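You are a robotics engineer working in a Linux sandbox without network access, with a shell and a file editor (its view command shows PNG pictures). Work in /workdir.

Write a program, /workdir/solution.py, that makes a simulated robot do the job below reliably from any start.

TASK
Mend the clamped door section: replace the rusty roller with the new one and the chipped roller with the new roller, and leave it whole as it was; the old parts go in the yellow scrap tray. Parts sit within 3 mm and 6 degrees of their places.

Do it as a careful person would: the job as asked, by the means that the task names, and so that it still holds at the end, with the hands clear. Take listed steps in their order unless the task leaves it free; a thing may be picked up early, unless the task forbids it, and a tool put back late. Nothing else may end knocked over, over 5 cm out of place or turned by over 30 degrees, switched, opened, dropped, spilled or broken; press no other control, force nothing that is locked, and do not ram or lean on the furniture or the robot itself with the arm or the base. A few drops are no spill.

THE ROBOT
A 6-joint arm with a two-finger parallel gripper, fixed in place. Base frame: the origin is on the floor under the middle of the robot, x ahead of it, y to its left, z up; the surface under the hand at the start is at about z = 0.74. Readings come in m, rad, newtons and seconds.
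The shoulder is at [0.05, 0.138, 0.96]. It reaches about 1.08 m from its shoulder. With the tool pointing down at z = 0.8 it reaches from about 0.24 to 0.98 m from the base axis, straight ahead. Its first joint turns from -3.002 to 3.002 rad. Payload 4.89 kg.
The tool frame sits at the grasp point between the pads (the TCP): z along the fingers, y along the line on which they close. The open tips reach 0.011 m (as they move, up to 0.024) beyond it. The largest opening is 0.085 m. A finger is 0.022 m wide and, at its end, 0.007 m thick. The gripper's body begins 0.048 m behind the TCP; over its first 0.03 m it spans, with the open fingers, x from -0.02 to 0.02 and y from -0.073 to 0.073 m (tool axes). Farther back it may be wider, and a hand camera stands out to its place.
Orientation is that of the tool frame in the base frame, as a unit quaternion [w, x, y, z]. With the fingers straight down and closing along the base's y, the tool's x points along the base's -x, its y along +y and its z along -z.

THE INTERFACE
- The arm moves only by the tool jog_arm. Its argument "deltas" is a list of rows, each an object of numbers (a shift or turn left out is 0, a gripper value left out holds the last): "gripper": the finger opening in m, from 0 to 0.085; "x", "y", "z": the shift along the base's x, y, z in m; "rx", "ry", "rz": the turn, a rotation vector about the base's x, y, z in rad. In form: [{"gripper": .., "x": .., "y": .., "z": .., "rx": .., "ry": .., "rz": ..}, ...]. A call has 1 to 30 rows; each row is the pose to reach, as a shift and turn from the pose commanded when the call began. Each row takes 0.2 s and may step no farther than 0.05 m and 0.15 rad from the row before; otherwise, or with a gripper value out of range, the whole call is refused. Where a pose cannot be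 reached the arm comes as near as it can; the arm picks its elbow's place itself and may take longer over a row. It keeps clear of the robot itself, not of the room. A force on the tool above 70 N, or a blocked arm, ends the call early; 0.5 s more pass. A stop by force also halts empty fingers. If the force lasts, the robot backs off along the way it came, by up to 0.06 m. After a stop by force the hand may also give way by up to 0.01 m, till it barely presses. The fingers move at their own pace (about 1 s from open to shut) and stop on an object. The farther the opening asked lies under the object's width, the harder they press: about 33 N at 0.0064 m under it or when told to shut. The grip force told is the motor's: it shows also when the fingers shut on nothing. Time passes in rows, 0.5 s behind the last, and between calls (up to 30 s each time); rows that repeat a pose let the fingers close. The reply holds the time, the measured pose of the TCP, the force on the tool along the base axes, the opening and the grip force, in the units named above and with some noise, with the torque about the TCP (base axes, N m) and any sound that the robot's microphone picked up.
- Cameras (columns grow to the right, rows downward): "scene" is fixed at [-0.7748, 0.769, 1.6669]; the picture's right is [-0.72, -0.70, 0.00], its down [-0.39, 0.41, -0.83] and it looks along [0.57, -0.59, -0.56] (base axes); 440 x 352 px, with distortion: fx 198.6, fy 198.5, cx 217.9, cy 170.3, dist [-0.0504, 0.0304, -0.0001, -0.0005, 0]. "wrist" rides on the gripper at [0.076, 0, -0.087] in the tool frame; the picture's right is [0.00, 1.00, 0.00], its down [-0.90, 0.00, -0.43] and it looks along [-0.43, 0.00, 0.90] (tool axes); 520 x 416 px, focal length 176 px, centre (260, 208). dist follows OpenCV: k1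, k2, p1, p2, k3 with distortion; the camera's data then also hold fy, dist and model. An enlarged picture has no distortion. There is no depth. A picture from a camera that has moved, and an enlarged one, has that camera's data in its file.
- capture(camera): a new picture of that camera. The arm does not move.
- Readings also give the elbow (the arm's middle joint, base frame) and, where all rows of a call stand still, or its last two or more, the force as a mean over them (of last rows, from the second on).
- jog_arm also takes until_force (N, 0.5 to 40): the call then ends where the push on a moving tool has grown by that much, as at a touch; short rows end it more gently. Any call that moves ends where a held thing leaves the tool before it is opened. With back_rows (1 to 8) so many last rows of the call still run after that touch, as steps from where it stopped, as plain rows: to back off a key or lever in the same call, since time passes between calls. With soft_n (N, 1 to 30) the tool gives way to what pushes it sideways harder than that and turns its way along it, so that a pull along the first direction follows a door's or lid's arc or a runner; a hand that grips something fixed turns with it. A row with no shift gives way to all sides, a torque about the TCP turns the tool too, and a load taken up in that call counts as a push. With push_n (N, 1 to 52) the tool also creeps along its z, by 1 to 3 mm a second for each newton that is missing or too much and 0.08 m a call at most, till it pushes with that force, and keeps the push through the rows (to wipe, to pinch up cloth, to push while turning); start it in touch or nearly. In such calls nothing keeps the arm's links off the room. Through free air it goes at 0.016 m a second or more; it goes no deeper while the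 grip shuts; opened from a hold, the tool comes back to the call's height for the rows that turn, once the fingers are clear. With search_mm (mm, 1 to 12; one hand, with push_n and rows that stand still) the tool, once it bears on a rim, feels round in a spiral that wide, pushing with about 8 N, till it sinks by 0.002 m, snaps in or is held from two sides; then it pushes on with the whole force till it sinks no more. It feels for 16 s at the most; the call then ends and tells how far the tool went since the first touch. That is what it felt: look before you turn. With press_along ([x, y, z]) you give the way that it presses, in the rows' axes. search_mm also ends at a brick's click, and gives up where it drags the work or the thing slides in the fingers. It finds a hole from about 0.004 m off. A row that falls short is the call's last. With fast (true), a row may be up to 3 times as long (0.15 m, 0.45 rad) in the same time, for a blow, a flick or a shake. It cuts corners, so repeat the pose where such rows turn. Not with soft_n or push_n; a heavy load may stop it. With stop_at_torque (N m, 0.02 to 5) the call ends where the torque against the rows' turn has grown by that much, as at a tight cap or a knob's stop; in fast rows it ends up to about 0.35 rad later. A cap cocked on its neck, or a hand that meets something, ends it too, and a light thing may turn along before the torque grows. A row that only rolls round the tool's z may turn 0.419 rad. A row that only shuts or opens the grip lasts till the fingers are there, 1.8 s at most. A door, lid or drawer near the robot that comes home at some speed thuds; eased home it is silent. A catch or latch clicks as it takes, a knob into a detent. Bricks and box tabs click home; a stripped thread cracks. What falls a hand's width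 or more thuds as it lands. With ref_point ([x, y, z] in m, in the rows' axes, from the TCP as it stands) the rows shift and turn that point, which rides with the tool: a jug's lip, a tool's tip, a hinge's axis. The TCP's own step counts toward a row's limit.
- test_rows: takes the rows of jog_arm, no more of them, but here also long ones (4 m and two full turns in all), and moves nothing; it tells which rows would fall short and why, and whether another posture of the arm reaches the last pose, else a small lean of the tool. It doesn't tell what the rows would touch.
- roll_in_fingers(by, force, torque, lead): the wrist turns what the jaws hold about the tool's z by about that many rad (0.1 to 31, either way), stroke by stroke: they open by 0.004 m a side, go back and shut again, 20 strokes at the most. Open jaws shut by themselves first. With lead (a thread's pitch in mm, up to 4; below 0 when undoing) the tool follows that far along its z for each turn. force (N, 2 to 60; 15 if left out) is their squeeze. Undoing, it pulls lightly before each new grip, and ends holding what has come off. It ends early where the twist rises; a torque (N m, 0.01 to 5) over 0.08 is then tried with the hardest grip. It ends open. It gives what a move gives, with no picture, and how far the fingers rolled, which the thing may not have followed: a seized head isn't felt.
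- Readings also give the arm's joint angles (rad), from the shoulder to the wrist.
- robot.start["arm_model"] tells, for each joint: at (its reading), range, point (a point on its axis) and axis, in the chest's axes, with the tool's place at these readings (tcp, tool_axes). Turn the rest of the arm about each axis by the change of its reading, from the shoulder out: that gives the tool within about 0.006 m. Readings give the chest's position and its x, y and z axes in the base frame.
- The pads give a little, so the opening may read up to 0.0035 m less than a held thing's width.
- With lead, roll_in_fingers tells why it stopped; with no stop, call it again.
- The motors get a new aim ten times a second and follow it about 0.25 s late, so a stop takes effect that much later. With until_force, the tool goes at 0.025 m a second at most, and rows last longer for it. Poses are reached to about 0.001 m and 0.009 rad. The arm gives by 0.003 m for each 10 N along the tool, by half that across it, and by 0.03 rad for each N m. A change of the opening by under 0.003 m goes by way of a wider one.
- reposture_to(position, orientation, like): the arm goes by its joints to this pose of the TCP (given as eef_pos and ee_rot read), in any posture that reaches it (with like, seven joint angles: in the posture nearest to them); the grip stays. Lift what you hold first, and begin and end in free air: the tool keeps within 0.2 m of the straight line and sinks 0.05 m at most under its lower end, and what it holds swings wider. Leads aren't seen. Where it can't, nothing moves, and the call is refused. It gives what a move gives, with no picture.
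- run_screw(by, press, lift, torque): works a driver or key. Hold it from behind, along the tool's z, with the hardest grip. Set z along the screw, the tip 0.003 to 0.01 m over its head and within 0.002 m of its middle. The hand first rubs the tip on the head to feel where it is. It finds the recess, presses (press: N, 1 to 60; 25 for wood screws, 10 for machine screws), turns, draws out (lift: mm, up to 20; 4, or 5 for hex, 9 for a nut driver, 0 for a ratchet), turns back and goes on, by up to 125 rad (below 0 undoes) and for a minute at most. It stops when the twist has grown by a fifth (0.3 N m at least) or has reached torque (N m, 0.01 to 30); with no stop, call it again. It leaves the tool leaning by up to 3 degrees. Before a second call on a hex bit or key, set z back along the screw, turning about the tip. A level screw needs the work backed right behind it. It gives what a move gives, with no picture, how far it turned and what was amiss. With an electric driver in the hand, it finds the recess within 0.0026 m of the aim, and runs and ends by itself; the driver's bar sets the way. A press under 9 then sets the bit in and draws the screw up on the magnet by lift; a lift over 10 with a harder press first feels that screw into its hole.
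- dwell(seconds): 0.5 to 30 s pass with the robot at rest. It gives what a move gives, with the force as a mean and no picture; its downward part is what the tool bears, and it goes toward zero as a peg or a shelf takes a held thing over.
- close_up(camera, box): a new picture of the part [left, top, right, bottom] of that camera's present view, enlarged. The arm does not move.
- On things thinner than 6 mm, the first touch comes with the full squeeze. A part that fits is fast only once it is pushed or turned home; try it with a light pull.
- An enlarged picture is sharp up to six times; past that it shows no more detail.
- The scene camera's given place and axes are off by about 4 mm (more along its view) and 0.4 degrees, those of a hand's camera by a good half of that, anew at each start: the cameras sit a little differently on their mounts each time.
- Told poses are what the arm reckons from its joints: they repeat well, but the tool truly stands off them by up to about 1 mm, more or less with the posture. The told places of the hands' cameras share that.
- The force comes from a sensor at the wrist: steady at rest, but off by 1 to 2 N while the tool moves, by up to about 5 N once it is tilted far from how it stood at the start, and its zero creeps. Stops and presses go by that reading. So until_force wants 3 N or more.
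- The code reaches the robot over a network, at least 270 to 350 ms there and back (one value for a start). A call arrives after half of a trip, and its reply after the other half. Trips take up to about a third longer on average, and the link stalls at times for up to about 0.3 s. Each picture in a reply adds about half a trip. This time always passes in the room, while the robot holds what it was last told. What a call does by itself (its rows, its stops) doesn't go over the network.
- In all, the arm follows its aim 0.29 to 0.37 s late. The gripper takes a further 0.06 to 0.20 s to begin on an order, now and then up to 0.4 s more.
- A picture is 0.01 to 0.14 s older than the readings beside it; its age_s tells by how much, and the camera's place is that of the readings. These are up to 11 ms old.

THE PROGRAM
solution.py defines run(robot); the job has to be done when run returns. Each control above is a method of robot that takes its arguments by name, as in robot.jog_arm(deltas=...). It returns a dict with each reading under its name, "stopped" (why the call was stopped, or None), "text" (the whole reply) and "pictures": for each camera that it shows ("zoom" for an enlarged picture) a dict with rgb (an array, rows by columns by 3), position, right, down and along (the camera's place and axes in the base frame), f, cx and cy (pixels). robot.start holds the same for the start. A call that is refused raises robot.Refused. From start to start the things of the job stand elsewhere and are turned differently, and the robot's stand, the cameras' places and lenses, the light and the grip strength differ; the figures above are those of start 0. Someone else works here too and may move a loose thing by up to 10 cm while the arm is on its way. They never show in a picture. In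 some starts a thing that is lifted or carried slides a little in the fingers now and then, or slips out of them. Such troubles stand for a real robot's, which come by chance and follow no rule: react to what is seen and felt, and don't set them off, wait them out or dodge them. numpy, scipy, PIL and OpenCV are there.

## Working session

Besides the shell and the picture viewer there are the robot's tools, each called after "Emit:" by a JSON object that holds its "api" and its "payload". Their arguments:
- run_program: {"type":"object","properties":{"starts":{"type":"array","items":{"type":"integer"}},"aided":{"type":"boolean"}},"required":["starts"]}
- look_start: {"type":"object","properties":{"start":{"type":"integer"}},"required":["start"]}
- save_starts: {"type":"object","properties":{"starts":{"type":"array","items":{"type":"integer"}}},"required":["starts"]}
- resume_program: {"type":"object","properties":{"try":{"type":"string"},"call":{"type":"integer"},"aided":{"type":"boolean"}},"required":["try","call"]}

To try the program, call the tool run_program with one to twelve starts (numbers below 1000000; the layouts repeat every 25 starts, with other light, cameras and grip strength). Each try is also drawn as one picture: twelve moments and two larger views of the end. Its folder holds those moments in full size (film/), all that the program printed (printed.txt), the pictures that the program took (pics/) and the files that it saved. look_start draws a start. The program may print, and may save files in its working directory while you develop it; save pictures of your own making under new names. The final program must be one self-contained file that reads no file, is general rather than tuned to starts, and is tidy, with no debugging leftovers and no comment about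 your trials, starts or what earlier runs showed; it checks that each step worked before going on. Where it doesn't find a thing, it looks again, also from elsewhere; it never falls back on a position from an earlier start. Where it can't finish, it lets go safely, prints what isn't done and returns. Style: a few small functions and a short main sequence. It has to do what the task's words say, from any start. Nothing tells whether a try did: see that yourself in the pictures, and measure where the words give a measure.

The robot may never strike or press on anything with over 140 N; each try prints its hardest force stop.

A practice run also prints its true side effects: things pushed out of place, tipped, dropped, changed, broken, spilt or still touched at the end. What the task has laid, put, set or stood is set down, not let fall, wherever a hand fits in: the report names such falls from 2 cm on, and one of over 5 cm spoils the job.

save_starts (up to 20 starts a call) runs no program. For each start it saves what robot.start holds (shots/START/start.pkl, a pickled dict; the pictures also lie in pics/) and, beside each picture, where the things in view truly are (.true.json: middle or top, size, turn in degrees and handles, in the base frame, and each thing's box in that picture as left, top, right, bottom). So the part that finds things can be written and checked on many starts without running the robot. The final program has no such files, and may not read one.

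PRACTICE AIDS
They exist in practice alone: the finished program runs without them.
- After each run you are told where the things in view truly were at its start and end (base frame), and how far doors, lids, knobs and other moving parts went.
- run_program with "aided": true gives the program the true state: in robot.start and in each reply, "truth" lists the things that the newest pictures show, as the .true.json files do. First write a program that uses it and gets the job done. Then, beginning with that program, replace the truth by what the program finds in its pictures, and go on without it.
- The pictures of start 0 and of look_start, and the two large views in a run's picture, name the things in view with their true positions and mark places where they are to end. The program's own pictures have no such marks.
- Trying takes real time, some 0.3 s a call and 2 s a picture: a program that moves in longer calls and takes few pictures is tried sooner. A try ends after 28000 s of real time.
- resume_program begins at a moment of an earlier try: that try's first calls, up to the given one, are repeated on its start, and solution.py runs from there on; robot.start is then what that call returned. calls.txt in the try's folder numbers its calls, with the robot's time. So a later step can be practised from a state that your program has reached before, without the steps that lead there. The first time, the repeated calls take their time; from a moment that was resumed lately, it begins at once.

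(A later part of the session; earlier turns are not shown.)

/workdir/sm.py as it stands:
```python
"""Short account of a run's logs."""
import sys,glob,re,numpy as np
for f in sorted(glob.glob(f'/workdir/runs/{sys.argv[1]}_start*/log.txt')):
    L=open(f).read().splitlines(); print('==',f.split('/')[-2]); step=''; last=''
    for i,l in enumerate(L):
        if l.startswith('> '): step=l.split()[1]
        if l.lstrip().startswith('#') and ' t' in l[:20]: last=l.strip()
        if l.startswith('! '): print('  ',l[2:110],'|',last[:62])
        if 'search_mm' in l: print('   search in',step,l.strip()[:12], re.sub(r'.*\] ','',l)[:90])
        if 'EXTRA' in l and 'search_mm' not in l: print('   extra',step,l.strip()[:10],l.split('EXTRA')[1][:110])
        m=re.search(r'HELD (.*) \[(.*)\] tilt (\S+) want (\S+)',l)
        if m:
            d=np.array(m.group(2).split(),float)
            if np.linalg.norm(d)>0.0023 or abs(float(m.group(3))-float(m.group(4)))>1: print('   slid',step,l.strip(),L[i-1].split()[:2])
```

Emit:
{"api": "run_program", "payload": {"starts": [145,146,147,148,149,150,151,152,153,185], "aided": true}}

```text
start 145: the program ran to its end; ended at 502 s after 230 calls; force stops 0; side effects: none; picture: runs/027_start145/film.png
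truly, at the start (base frame, m): new roller middle [0.45, 0.837, 0.749], turned 153.0 degrees; new roller middle [0.57, 0.725, 0.749], turned -123.0 degrees; cover strip middle [0.64, 0.541, 0.799], turned -45.0 degrees; rusty roller middle [0.516, 0.65, 0.777], turned -45.0 degrees; yellow scrap tray top [0.924, 0.412, 0.744], turned -44.0 degrees
truly, at the end (base frame, m): new roller middle [0.75, 0.417, 0.777], turned -45.0 degrees; new roller middle [0.516, 0.65, 0.777], turned -45.0 degrees; cover strip middle [0.64, 0.541, 0.799], turned -45.0 degrees; rusty roller middle [0.947, 0.432, 0.753], turned -44.0 degrees; chipped roller middle [0.903, 0.387, 0.753], turned -44.0 degrees; yellow scrap tray top [0.924, 0.412, 0.744], turned -44.0 degrees; new roller wheel middle [0.74, 0.407, 0.777], turned to 16.9 degrees (shut 0.0, open 360.0); chipped roller wheel middle [0.894, 0.378, 0.753], turned to -0.0 degrees (shut 0.0, open 360.0); yellow scrap tray middle [0.924, 0.412, 0.755], turned -44.0 degrees; rusty roller wheel middle [0.937, 0.423, 0.753], turned to 0.0 degrees (shut 0.0, open 360.0); leaflet middle [0.836, 0.749, 0.875], turned -40.0 degrees; new roller wheel middle [0.507, 0.64, 0.777], turned to -7.1 degrees (shut 0.0, open 360.0)
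truly, parts that move: rusty roller wheel turns from 0 (shut) to 360 (open) degrees: 0 at the start, 0 to 0 on the way, 0 at the end; chipped roller wheel turns from 0 (shut) to 360 (open) degrees: 0 at the start, 0 to 0 on the way, -0 at the end; new roller wheel turns from 0 (shut) to 360 (open) degrees: 0 at the start, -7.1 to 17 on the way, 16.9 at the end; new roller wheel turns from 0 (shut) to 360 (open) degrees: 0 at the start, 0 to 0 on the way, 0 at the end; new roller wheel turns from 0 (shut) to 360 (open) degrees: 0 at the start, 0 to 0 on the way, 0 at the end; new roller wheel turns from 0 (shut) to 360 (open) degrees: -7.1 at the start, -7.1 to -7.1 on the way, -7.1 at the end; new roller wheel turns from 0 (shut) to 360 (open) degrees: 16.9 at the start, 16.9 to 16.9 on the way, 16.9 at the end
The door section is mended.

start 146: the program ran to its end; ended at 525 s after 246 calls; force stops 0; side effects: none; picture: runs/027_start146/film.png
truly, at the start (base frame, m): new roller middle [0.473, 0.704, 0.749], turned -123.0 degrees; new roller middle [0.479, 0.275, 0.749], turned 134.0 degrees; cover strip middle [0.64, 0.4, 0.799], turned -45.0 degrees; rusty roller middle [0.516, 0.509, 0.777], turned -45.0 degrees; chipped roller middle [0.749, 0.275, 0.777], turned -45.0 degrees; yellow scrap tray top [0.884, 0.137, 0.744], turned -63.0 degrees; rusty roller wheel middle [0.506, 0.499, 0.777], turned to 0.0 degrees (shut 0.0, open 360.0); chipped roller wheel middle [0.74, 0.266, 0.777], turned to 0.0 degrees (shut 0.0, open 360.0)
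truly, at the end (base frame, m): new roller middle [0.516, 0.509, 0.777], turned -45.0 degrees; new roller middle [0.749, 0.276, 0.777], turned -45.0 degrees; cover strip middle [0.64, 0.4, 0.799], turned -45.0 degrees; rusty roller middle [0.913, 0.153, 0.753], turned -63.0 degrees; chipped roller middle [0.856, 0.123, 0.753], turned -63.0 degrees; yellow scrap tray top [0.884, 0.137, 0.744], turned -63.0 degrees; new roller wheel middle [0.506, 0.5, 0.777], turned to -10.8 degrees (shut 0.0, open 360.0); end block middle [0.326, 0.743, 0.752], turned -42.0 degrees; grease tub middle [0.516, 0.856, 0.775], turned -33.0 degrees; new roller wheel middle [0.739, 0.266, 0.777], turned to 19.2 degrees (shut 0.0, open 360.0); axle cap middle [0.343, 0.81, 0.747], turned -45.0 degrees
truly, parts that move: rusty roller wheel turns from 0 (shut) to 360 (open) degrees: 0 at the start, 0 to 0 on the way, 0 at the end; chipped roller wheel turns from 0 (shut) to 360 (open) degrees: 0 at the start, 0 to 0 on the way, 0 at the end; new roller wheel turns from 0 (shut) to 360 (open) degrees: 0 at the start, -10.9 to 18.8 on the way, -10.8 at the end; new roller wheel turns from 0 (shut) to 360 (open) degrees: 0 at the start, 0 to 0 on the way, 0 at the end; new roller wheel turns from 0 (shut) to 360 (open) degrees: 0 at the start, 0 to 0 on the way, 0 at the end; new roller wheel turns from 0 (shut) to 360 (open) degrees: -10.8 at the start, -10.8 to -10.8 on the way, -10.8 at the end; new roller wheel turns from 0 (shut) to 360 (open) degrees: -10.8 at the start, -10.8 to -10.8 on the way, -10.8 at the end; new roller wheel turns from 0 (shut) to 360 (open) degrees: -0 at the start, -0 to -0 on the way, -0 at the end
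The door section is mended.

start 147: the program ran to its end; ended at 575 s after 274 calls; force stops 0; side effects: none; picture: runs/027_start147/film.png
truly, at the start (base frame, m): new roller middle [0.497, 0.784, 0.749], turned -16.0 degrees; new roller middle [0.666, 0.7, 0.749], turned -161.0 degrees; cover strip middle [0.711, 0.47, 0.799], turned -45.0 degrees; chipped roller middle [0.82, 0.346, 0.777], turned -45.0 degrees; yellow scrap tray top [1.035, 0.303, 0.744], turned -77.0 degrees
truly, at the end (base frame, m): new roller middle [0.821, 0.346, 0.777], turned -45.0 degrees; new roller middle [0.587, 0.579, 0.777], turned -45.0 degrees; cover strip middle [0.711, 0.47, 0.799], turned -45.0 degrees; rusty roller middle [1.067, 0.309, 0.753], turned -78.0 degrees; chipped roller middle [1.0, 0.294, 0.753], turned -76.0 degrees; yellow scrap tray top [1.035, 0.303, 0.744], turned -77.0 degrees; new roller wheel middle [0.811, 0.336, 0.777], turned to 0.4 degrees (shut 0.0, open 360.0); chipped roller wheel middle [0.987, 0.29, 0.753], turned to -0.0 degrees (shut 0.0, open 360.0); yellow scrap tray middle [1.035, 0.303, 0.755], turned -77.0 degrees; rusty roller wheel middle [1.054, 0.307, 0.753], turned to 0.0 degrees (shut 0.0, open 360.0); leaflet middle [0.905, 0.702, 0.875], turned -47.0 degrees; new roller wheel middle [0.578, 0.57, 0.777], turned to 3.2 degrees (shut 0.0, open 360.0)
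truly, parts that move: chipped roller wheel turns from 0 (shut) to 360 (open) degrees: 0 at the start, 0 to 0 on the way, -0 at the end; rusty roller wheel turns from 0 (shut) to 360 (open) degrees: 0 at the start, 0 to 0 on the way, 0 at the end; new roller wheel turns from 0 (shut) to 360 (open) degrees: 0 at the start, -11.8 to 11.3 on the way, 0.4 at the end; new roller wheel turns from 0 (shut) to 360 (open) degrees: 0 at the start, 0 to 0 on the way, 0 at the end; new roller wheel turns from 0 (shut) to 360 (open) degrees: 0 at the start, 0 to 0 on the way, 0 at the end; new roller wheel turns from 0 (shut) to 360 (open) degrees: -11.8 at the start, -11.8 to -11.8 on the way, -11.8 at the end; new roller wheel turns from 0 (shut) to 360 (open) degrees: 11.3 at the start, 11.3 to 11.3 on the way, 11.3 at the end; new roller wheel turns from 0 (shut) to 360 (open) degrees: 3.2 at the start, 3.2 to 3.2 on the way, 3.2 at the end
Miss: the new roller is not where it was
Miss: the new roller slipped out of the fingers
The door section is mended.

start 148: the program ran to its end; ended at 527 s after 239 calls; force stops 0; side effects: none; picture: runs/027_start148/film.png
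truly, at the start (base frame, m): new roller middle [0.617, 0.733, 0.749], turned -151.0 degrees; new roller middle [0.534, 0.768, 0.749], turned 40.0 degrees; cover strip middle [0.675, 0.506, 0.799], turned -45.0 degrees; rusty roller middle [0.551, 0.615, 0.777], turned -45.0 degrees; chipped roller middle [0.785, 0.381, 0.777], turned -45.0 degrees; yellow scrap tray top [0.953, 0.293, 0.744], turned -8.0 degrees
truly, at the end (base frame, m): new roller middle [0.785, 0.381, 0.777], turned -45.0 degrees; new roller middle [0.552, 0.615, 0.777], turned -44.0 degrees; cover strip middle [0.675, 0.506, 0.799], turned -45.0 degrees; rusty roller middle [0.959, 0.322, 0.753], turned -9.0 degrees; chipped roller middle [0.95, 0.261, 0.753], turned -8.0 degrees; yellow scrap tray top [0.953, 0.293, 0.744], turned -8.0 degrees; new roller wheel middle [0.542, 0.605, 0.777], turned to 9.4 degrees (shut 0.0, open 360.0); end block middle [0.361, 0.849, 0.752], turned -42.0 degrees; leaflet middle [0.914, 0.683, 0.875], turned -49.0 degrees; grease tub middle [0.552, 0.962, 0.775], turned -33.0 degrees; new roller wheel middle [0.776, 0.372, 0.777], turned to 1.3 degrees (shut 0.0, open 360.0); axle cap middle [0.378, 0.916, 0.747], turned -45.0 degrees
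truly, parts that move: chipped roller wheel turns from 0 (shut) to 360 (open) degrees: 0 at the start, 0 to 0 on the way, -0 at the end; rusty roller wheel turns from 0 (shut) to 360 (open) degrees: 0 at the start, 0 to 0.3 on the way, 0.3 at the end; new roller wheel turns from 0 (shut) to 360 (open) degrees: 0 at the start, -0.1 to 9.4 on the way, 9.4 at the end; new roller wheel turns from 0 (shut) to 360 (open) degrees: 0 at the start, 0 to 0 on the way, 0 at the end; new roller wheel turns from 0 (shut) to 360 (open) degrees: 0 at the start, 0 to 0 on the way, 0 at the end; new roller wheel turns from 0 (shut) to 360 (open) degrees: 9.4 at the start, 9.4 to 9.4 on the way, 9.4 at the end; new roller wheel turns from 0 (shut) to 360 (open) degrees: 9.4 at the start, 9.4 to 9.4 on the way, 9.4 at the end; new roller wheel turns from 0 (shut) to 360 (open) degrees: 1.3 at the start, 1.3 to 1.3 on the way, 1.3 at the end
The door section is mended.

start 149: the program ran to its end; ended at 535 s after 242 calls; force stops 0; side effects: none; picture: runs/027_start149/film.png
truly, at the start (base frame, m): new roller middle [0.649, 0.395, 0.749], turned 127.0 degrees; new roller middle [0.541, 0.74, 0.749], turned 162.0 degrees; cover strip middle [0.746, 0.506, 0.799], turned -45.0 degrees; rusty roller middle [0.622, 0.615, 0.777], turned -45.0 degrees; chipped roller middle [0.855, 0.381, 0.777], turned -45.0 degrees; yellow scrap tray top [0.975, 0.272, 0.744], turned -38.0 degrees; chipped roller wheel middle [0.846, 0.372, 0.777], turned to 0.0 degrees (shut 0.0, open 360.0)
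truly, at the end (base frame, m): new roller middle [0.855, 0.382, 0.777], turned -45.0 degrees; new roller middle [0.622, 0.615, 0.777], turned -45.0 degrees; cover strip middle [0.746, 0.506, 0.799], turned -45.0 degrees; rusty roller middle [0.992, 0.293, 0.753], turned -38.0 degrees; chipped roller middle [0.956, 0.247, 0.753], turned -37.0 degrees; yellow scrap tray top [0.975, 0.272, 0.744], turned -38.0 degrees; new roller wheel middle [0.613, 0.605, 0.777], turned to -19.0 degrees (shut 0.0, open 360.0); leaflet middle [0.888, 0.662, 0.875], turned -55.0 degrees; end block middle [0.432, 0.849, 0.752], turned -42.0 degrees; grease tub middle [0.622, 0.962, 0.775], turned -33.0 degrees; new roller wheel middle [0.846, 0.372, 0.777], turned to -25.5 degrees (shut 0.0, open 360.0); axle cap middle [0.449, 0.916, 0.747], turned -45.0 degrees
truly, parts that move: chipped roller wheel turns from 0 (shut) to 360 (open) degrees: 0 at the start, 0 to 0 on the way, -0 at the end; rusty roller wheel turns from 0 (shut) to 360 (open) degrees: 0 at the start, 0 to 0.2 on the way, 0.2 at the end; new roller wheel turns from 0 (shut) to 360 (open) degrees: 0 at the start, 0 to 0 on the way, 0 at the end; new roller wheel turns from 0 (shut) to 360 (open) degrees: 0 at the start, 0 to 0 on the way, 0 at the end; new roller wheel turns from 0 (shut) to 360 (open) degrees: 0 at the start, -25.5 to 0.2 on the way, -19 at the end; new roller wheel turns from 0 (shut) to 360 (open) degrees: -19 at the start, -19 to -19 on the way, -19 at the end; new roller wheel turns from 0 (shut) to 360 (open) degrees: -19 at the start, -19 to -19 on the way, -19 at the end; new roller wheel turns from 0 (shut) to 360 (open) degrees: -25.5 at the start, -25.5 to -25.5 on the way, -25.5 at the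 end
The door section is mended.

start 150: the program ran to its end; ended at 534 s after 244 calls; force stops 0; side effects: none; picture: runs/027_start150/film.png
truly, at the start (base frame, m): new roller middle [0.463, 0.593, 0.749], turned -2.0 degrees; new roller middle [0.496, 0.736, 0.749], turned 108.0 degrees; cover strip middle [0.675, 0.506, 0.799], turned -45.0 degrees; rusty roller middle [0.551, 0.615, 0.777], turned -45.0 degrees; chipped roller middle [0.784, 0.382, 0.777], turned -45.0 degrees; yellow scrap tray top [0.966, 0.305, 0.744], turned -31.0 degrees
truly, at the end (base frame, m): new roller middle [0.784, 0.382, 0.777], turned -45.0 degrees; new roller middle [0.551, 0.616, 0.777], turned -45.0 degrees; cover strip middle [0.675, 0.506, 0.799], turned -45.0 degrees; rusty roller middle [0.982, 0.332, 0.753], turned -31.0 degrees; chipped roller middle [0.946, 0.27, 0.753], turned -32.0 degrees; yellow scrap tray top [0.966, 0.305, 0.744], turned -31.0 degrees; new roller wheel middle [0.541, 0.606, 0.777], turned to -4.6 degrees (shut 0.0, open 360.0); leaflet middle [0.744, 0.737, 0.875], turned -46.0 degrees; end block middle [0.361, 0.85, 0.752], turned -42.0 degrees; grease tub middle [0.551, 0.962, 0.775], turned -33.0 degrees; new roller wheel middle [0.775, 0.373, 0.777], turned to -0.3 degrees (shut 0.0, open 360.0); axle cap middle [0.378, 0.916, 0.747], turned -45.0 degrees
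truly, parts that move: chipped roller wheel turns from 0 (shut) to 360 (open) degrees: 0 at the start, 0 to 0 on the way, 0 at the end; rusty roller wheel turns from 0 (shut) to 360 (open) degrees: 0 at the start, 0 to 0 on the way, 0 at the end; new roller wheel turns from 0 (shut) to 360 (open) degrees: 0 at the start, -4.6 to 0 on the way, -4.6 at the end; new roller wheel turns from 0 (shut) to 360 (open) degrees: 0 at the start, 0 to 0 on the way, 0 at the end; new roller wheel turns from 0 (shut) to 360 (open) degrees: 0 at the start, 0 to 0 on the way, 0 at the end; new roller wheel turns from 0 (shut) to 360 (open) degrees: -0.1 at the start, -0.1 to -0.1 on the way, -0.1 at the end; new roller wheel turns from 0 (shut) to 360 (open) degrees: -4.6 at the start, -4.6 to -4.6 on the way, -4.6 at the end; new roller wheel turns from 0 (shut) to 360 (open) degrees: -0.3 at the start, -0.3 to -0.3 on the way, -0.3 at the end
The door section is mended.

start 151: the program ran to its end; ended at 536 s after 236 calls; force stops 0; side effects: none; picture: runs/027_start151/film.png
truly, at the start (base frame, m): new roller middle [0.464, 0.772, 0.749], turned 149.0 degrees; new roller middle [0.563, 0.753, 0.749], turned -135.0 degrees; cover strip middle [0.64, 0.541, 0.799], turned -45.0 degrees; rusty roller middle [0.516, 0.65, 0.777], turned -45.0 degrees; chipped roller middle [0.749, 0.417, 0.777], turned -45.0 degrees; yellow scrap tray top [0.944, 0.396, 0.744], turned -50.0 degrees; chipped roller wheel middle [0.739, 0.408, 0.777], turned to 0.0 degrees (shut 0.0, open 360.0)
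truly, at the end (base frame, m): new roller middle [0.749, 0.417, 0.777], turned -45.0 degrees; new roller middle [0.516, 0.651, 0.777], turned -45.0 degrees; cover strip middle [0.64, 0.541, 0.799], turned -45.0 degrees; rusty roller middle [0.964, 0.412, 0.753], turned -51.0 degrees; chipped roller middle [0.918, 0.374, 0.753], turned -50.0 degrees; yellow scrap tray top [0.944, 0.396, 0.744], turned -50.0 degrees; new roller wheel middle [0.506, 0.641, 0.777], turned to -7.4 degrees (shut 0.0, open 360.0); leaflet middle [0.817, 0.766, 0.875], turned -51.0 degrees; end block middle [0.325, 0.885, 0.752], turned -42.0 degrees; grease tub middle [0.516, 0.997, 0.775], turned -33.0 degrees; new roller wheel middle [0.74, 0.407, 0.777], turned to 17.7 degrees (shut 0.0, open 360.0); axle cap middle [0.343, 0.951, 0.747], turned -45.0 degrees
truly, parts that move: chipped roller wheel turns from 0 (shut) to 360 (open) degrees: 0 at the start, 0 to 0 on the way, 0 at the end; rusty roller wheel turns from 0 (shut) to 360 (open) degrees: 0 at the start, 0 to 0 on the way, 0 at the end; new roller wheel turns from 0 (shut) to 360 (open) degrees: 0 at the start, 0 to 0 on the way, 0 at the end; new roller wheel turns from 0 (shut) to 360 (open) degrees: 0 at the start, 0 to 0 on the way, 0 at the end; new roller wheel turns from 0 (shut) to 360 (open) degrees: 0 at the start, -7.4 to 17.9 on the way, -7.4 at the end; new roller wheel turns from 0 (shut) to 360 (open) degrees: -1.6 at the start, -1.6 to -1.6 on the way, -1.6 at the end; new roller wheel turns from 0 (shut) to 360 (open) degrees: -7.4 at the start, -7.4 to -7.4 on the way, -7.4 at the end; new roller wheel turns from 0 (shut) to 360 (open) degrees: 17.7 at the start, 17.7 to 17.7 on the way, 17.7 at the end
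The door section is mended.

start 152: the program ran to its end; ended at 512 s after 234 calls; force stops 0; side effects: none; picture: runs/027_start152/film.png
truly, at the start (base frame, m): new roller middle [0.708, 0.649, 0.749], turned 87.0 degrees; new roller middle [0.555, 0.708, 0.749], turned -154.0 degrees; cover strip middle [0.711, 0.4, 0.799], turned -45.0 degrees; rusty roller middle [0.587, 0.509, 0.777], turned -45.0 degrees; yellow scrap tray top [0.905, 0.134, 0.744], turned -73.0 degrees; rusty roller wheel middle [0.577, 0.499, 0.777], turned to 0.0 degrees (shut 0.0, open 360.0); end block middle [0.396, 0.743, 0.752], turned -42.0 degrees; side plate middle [0.262, 0.764, 0.751], turned -45.0 degrees; spacer ring middle [0.349, 0.78, 0.744], turned -45.0 degrees; plate rest middle [0.262, 0.764, 0.745], turned -45.0 degrees; axle cap middle [0.414, 0.81, 0.747], turned -45.0 degrees; grooved wheel middle [0.31, 0.833, 0.746], turned -45.0 degrees; knurled nut middle [0.379, 0.857, 0.746], turned -45.0 degrees
truly, at the end (base frame, m): new roller middle [0.82, 0.276, 0.777], turned -45.0 degrees; new roller middle [0.587, 0.509, 0.777], turned -45.0 degrees; cover strip middle [0.711, 0.4, 0.799], turned -45.0 degrees; rusty roller middle [0.935, 0.145, 0.753], turned -73.0 degrees; chipped roller middle [0.875, 0.125, 0.753], turned -72.0 degrees; yellow scrap tray top [0.905, 0.134, 0.744], turned -73.0 degrees; new roller wheel middle [0.81, 0.266, 0.777], turned to 9.4 degrees (shut 0.0, open 360.0); chipped roller wheel middle [0.862, 0.121, 0.753], turned to 0.0 degrees (shut 0.0, open 360.0); rusty roller wheel middle [0.922, 0.141, 0.753], turned to 0.0 degrees (shut 0.0, open 360.0); yellow scrap tray middle [0.905, 0.134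, 0.755], turned -73.0 degrees; leaflet middle [0.943, 0.635, 0.875], turned -46.0 degrees; new roller wheel middle [0.577, 0.499, 0.777], turned to 30.5 degrees (shut 0.0, open 360.0)
truly, parts that move: rusty roller wheel turns from 0 (shut) to 360 (open) degrees: 0 at the start, 0 to 0 on the way, 0 at the end; chipped roller wheel turns from 0 (shut) to 360 (open) degrees: 0 at the start, 0 to 0 on the way, 0 at the end; new roller wheel turns from 0 (shut) to 360 (open) degrees: 0 at the start, 0 to 0 on the way, 0 at the end; new roller wheel turns from 0 (shut) to 360 (open) degrees: 0 at the start, 0 to 0 on the way, 0 at the end; new roller wheel turns from 0 (shut) to 360 (open) degrees: 0 at the start, -0.2 to 30.5 on the way, 9.4 at the end; new roller wheel turns from 0 (shut) to 360 (open) degrees: 30.5 at the start, 30.5 to 30.5 on the way, 30.5 at the end; new roller wheel turns from 0 (shut) to 360 (open) degrees: 9.4 at the start, 9.4 to 9.4 on the way, 9.4 at the end
The door section is mended.

start 153: the program ran to its end; ended at 529 s after 240 calls; force stops 0; side effects: none; picture: runs/027_start153/film.png
truly, at the start (base frame, m): new roller middle [0.537, 0.772, 0.749], turned -79.0 degrees; new roller middle [0.436, 0.483, 0.749], turned 179.0 degrees; cover strip middle [0.605, 0.576, 0.799], turned -45.0 degrees; rusty roller middle [0.48, 0.686, 0.777], turned -45.0 degrees; chipped roller middle [0.714, 0.452, 0.777], turned -45.0 degrees; yellow scrap tray top [0.763, 0.297, 0.744], turned -17.0 degrees
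truly, at the end (base frame, m): new roller middle [0.481, 0.685, 0.777], turned -45.0 degrees; new roller middle [0.714, 0.452, 0.777], turned -45.0 degrees; cover strip middle [0.605, 0.576, 0.799], turned -45.0 degrees; rusty roller middle [0.774, 0.327, 0.753], turned -17.0 degrees; chipped roller middle [0.754, 0.266, 0.753], turned -17.0 degrees; yellow scrap tray top [0.763, 0.297, 0.744], turned -17.0 degrees; new roller wheel middle [0.472, 0.676, 0.777], turned to -1.3 degrees (shut 0.0, open 360.0); end block middle [0.29, 0.92, 0.752], turned -42.0 degrees; leaflet middle [0.824, 0.809, 0.875], turned -52.0 degrees; grease tub middle [0.481, 1.032, 0.775], turned -33.0 degrees; new roller wheel middle [0.705, 0.442, 0.777], turned to 22.2 degrees (shut 0.0, open 360.0); axle cap middle [0.308, 0.986, 0.747], turned -45.0 degrees
truly, parts that move: chipped roller wheel turns from 0 (shut) to 360 (open) degrees: 0 at the start, 0 to 0 on the way, 0 at the end; rusty roller wheel turns from 0 (shut) to 360 (open) degrees: 0 at the start, 0 to 0 on the way, 0 at the end; new roller wheel turns from 0 (shut) to 360 (open) degrees: 0 at the start, 0 to 0 on the way, 0 at the end; new roller wheel turns from 0 (shut) to 360 (open) degrees: 0 at the start, 0 to 0 on the way, 0 at the end; new roller wheel turns from 0 (shut) to 360 (open) degrees: 0 at the start, -1.3 to 22.2 on the way, -1.3 at the end; new roller wheel turns from 0 (shut) to 360 (open) degrees: -1.3 at the start, -1.3 to -1.3 on the way, -1.3 at the end; new roller wheel turns from 0 (shut) to 360 (open) degrees: -1.3 at the start, -1.3 to -1.3 on the way, -1.3 at the end; new roller wheel turns from 0 (shut) to 360 (open) degrees: 22.2 at the start, 22.2 to 22.2 on the way, 22.2 at the end
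The door section is mended.

start 185: the program ran to its end; ended at 525 s after 232 calls; force stops 0; side effects: none; picture: runs/027_start185/film.png
truly, at the start (base frame, m): new roller middle [0.457, 0.899, 0.749], turned -75.0 degrees; new roller middle [0.556, 0.735, 0.749], turned 123.0 degrees; cover strip middle [0.605, 0.576, 0.799], turned -45.0 degrees; rusty roller middle [0.48, 0.686, 0.777], turned -45.0 degrees; yellow scrap tray top [0.848, 0.319, 0.744], turned -40.0 degrees
truly, at the end (base frame, m): new roller middle [0.48, 0.686, 0.777], turned -45.0 degrees; new roller middle [0.714, 0.452, 0.777], turned -45.0 degrees; cover strip middle [0.605, 0.576, 0.799], turned -45.0 degrees; rusty roller middle [0.87, 0.343, 0.753], turned -40.0 degrees; chipped roller middle [0.829, 0.294, 0.753], turned -40.0 degrees; yellow scrap tray top [0.848, 0.319, 0.744], turned -40.0 degrees; new roller wheel middle [0.705, 0.443, 0.777], turned to 16.1 degrees (shut 0.0, open 360.0); rusty roller wheel middle [0.862, 0.333, 0.753], turned to 0.0 degrees (shut 0.0, open 360.0); yellow scrap tray middle [0.848, 0.319, 0.755], turned -40.0 degrees; chipped roller wheel middle [0.82, 0.284, 0.753], turned to 0.0 degrees (shut 0.0, open 360.0); leaflet middle [0.847, 0.767, 0.875], turned -51.0 degrees; new roller wheel middle [0.471, 0.676, 0.777], turned to -0.2 degrees (shut 0.0, open 360.0)
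truly, parts that move: chipped roller wheel turns from 0 (shut) to 360 (open) degrees: 0 at the start, 0 to 0 on the way, 0 at the end; rusty roller wheel turns from 0 (shut) to 360 (open) degrees: 0 at the start, 0 to 0 on the way, 0 at the end; new roller wheel turns from 0 (shut) to 360 (open) degrees: 0 at the start, -0.2 to 0 on the way, -0.2 at the end; new roller wheel turns from 0 (shut) to 360 (open) degrees: 0 at the start, 0 to 0 on the way, 0 at the end; new roller wheel turns from 0 (shut) to 360 (open) degrees: 0 at the start, 0 to 0.1 on the way, 0.1 at the end; new roller wheel turns from 0 (shut) to 360 (open) degrees: -0.1 at the start, -0.1 to -0.1 on the way, -0.1 at the end; new roller wheel turns from 0 (shut) to 360 (open) degrees: -0.2 at the start, -0.2 to -0.2 on the way, -0.2 at the end; new roller wheel turns from 0 (shut) to 360 (open) degrees: 0.1 at the start, 0.1 to 0.1 on the way, 0.1 at the end
The door section is mended.
```

```bash
cd /workdir && python3 sm.py 027 | cut -c1-190
```

```text
== 027_start145
== 027_start146
== 027_start147
   insert_roller Miss('the new roller is not where it was') | #97 t209 jog 3 (-0.1787 -0.1540 0.7981 y0.4) lean0 F(0.4 0.2 0
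   insert_roller Miss('the new roller slipped out of the fingers') | #219 t458 jog 3 (0.1508 -0.1329 0.7967 y0.7) lean0 F(-0.3 0.1 
== 027_start148
== 027_start149
== 027_start150
== 027_start151
   slid insert_roller HELD new roller [-0.0036 -0.0004 -0.0044] tilt 1 want 0 ['#90', 'pic21']
== 027_start152
== 027_start153
== 027_start185
   slid insert_roller HELD new roller [ 0.0004 -0.0011 -0.0007] tilt 3 want 0 ['#173', 'pic35']
```

View /workdir/runs/027_start147/film.png

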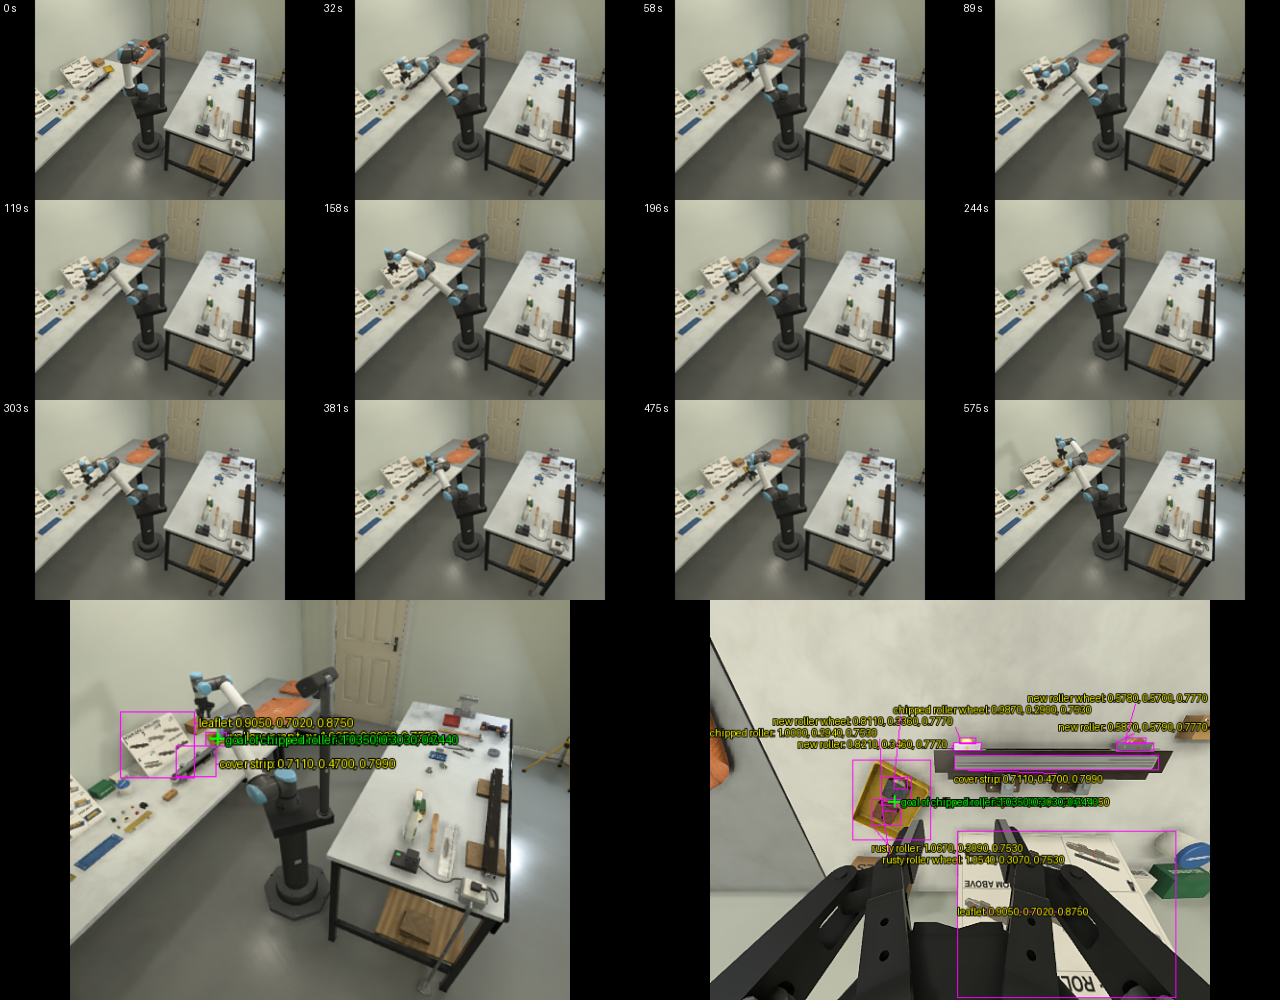

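```bash
cd /workdir && grep -n -B12 -A10 "! insert_roller Miss('the new roller is not" runs/027_start147/log.txt | cut -c1-170
```

```text
189-      < best_fit [(-0.2968 -0.0593 0.7590 y88.1) 0.7367]
190-      < best_fit [(-0.1663 -0.1870 0.7590 y-166.3) 0.3629]
191-      < best_fit [(-0.2114 0.0010 0.7590 y91.4) 0.6575]
192-      < best_fit [(-0.1259 0.0045 0.7590 y168.9) 0.5937]
193-    < locate new roller(-0.1787 -0.1299 0.7590 y0.4)
194-    > take new roller(-0.1787 -0.1299 0.7590 y0.4) rel[ 0.     -0.0235  0.0045]lean0
195-      #96 t208 jog 6 (-0.1781 -0.1535 0.8519 y0.4) lean0 F(0.6 0.0 0.1) w0.0670  
196-      #97 t209 jog 3 (-0.1787 -0.1540 0.7981 y0.4) lean0 F(0.4 0.2 0.1) w0.0670  
197-      #98 pic22 new rol(-0.1160 -0.1335 0.7490 y-58.0)t0
198-      < fit [(-0.1789 -0.1300 0.7590 y2.9) 0.1853]
199-    ! take Miss('the new roller is not where it was')
200-  ! take_loose_roller Miss('the new roller is not where it was')
201:! insert_roller Miss('the new roller is not where it was')
202-#99 t212 jog 3 (-0.1787 -0.1540 0.7982 y0.4) lean0 F(0.4 -0.2 0.6) w0.0817  
203-#100 t213 jog 3 (-0.1782 -0.1537 0.8519 y0.4) lean0 F(0.2 -0.2 -0.3) w0.0817  
204-> insert_roller
205-  > take_loose_roller new roller(-0.1787 -0.1299 0.7590 y0.4) (-0.1650 -0.0105 0.7870 y-0.0)
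206-    > locate new roller(-0.1787 -0.1299 0.7590 y0.4)
207-      #101 t215 jog 3 (-0.1784 -0.1537 0.8920 y0.4) lean0 F(0.3 0.1 0.3) w0.0817  
208-      #102 t217 jog 5 (-0.1790 -0.1298 1.0398 y-0.0) lean0 F(-0.1 -0.6 -0.4) w0.0817  
209-      #103 pic23
210-      < best_fit [(-0.1140 -0.1327 0.7590 y-58.0) 0.9972]
211-      < best_fit [(-0.3509 -0.0661 0.7590 y1.9) 0.6480]
```

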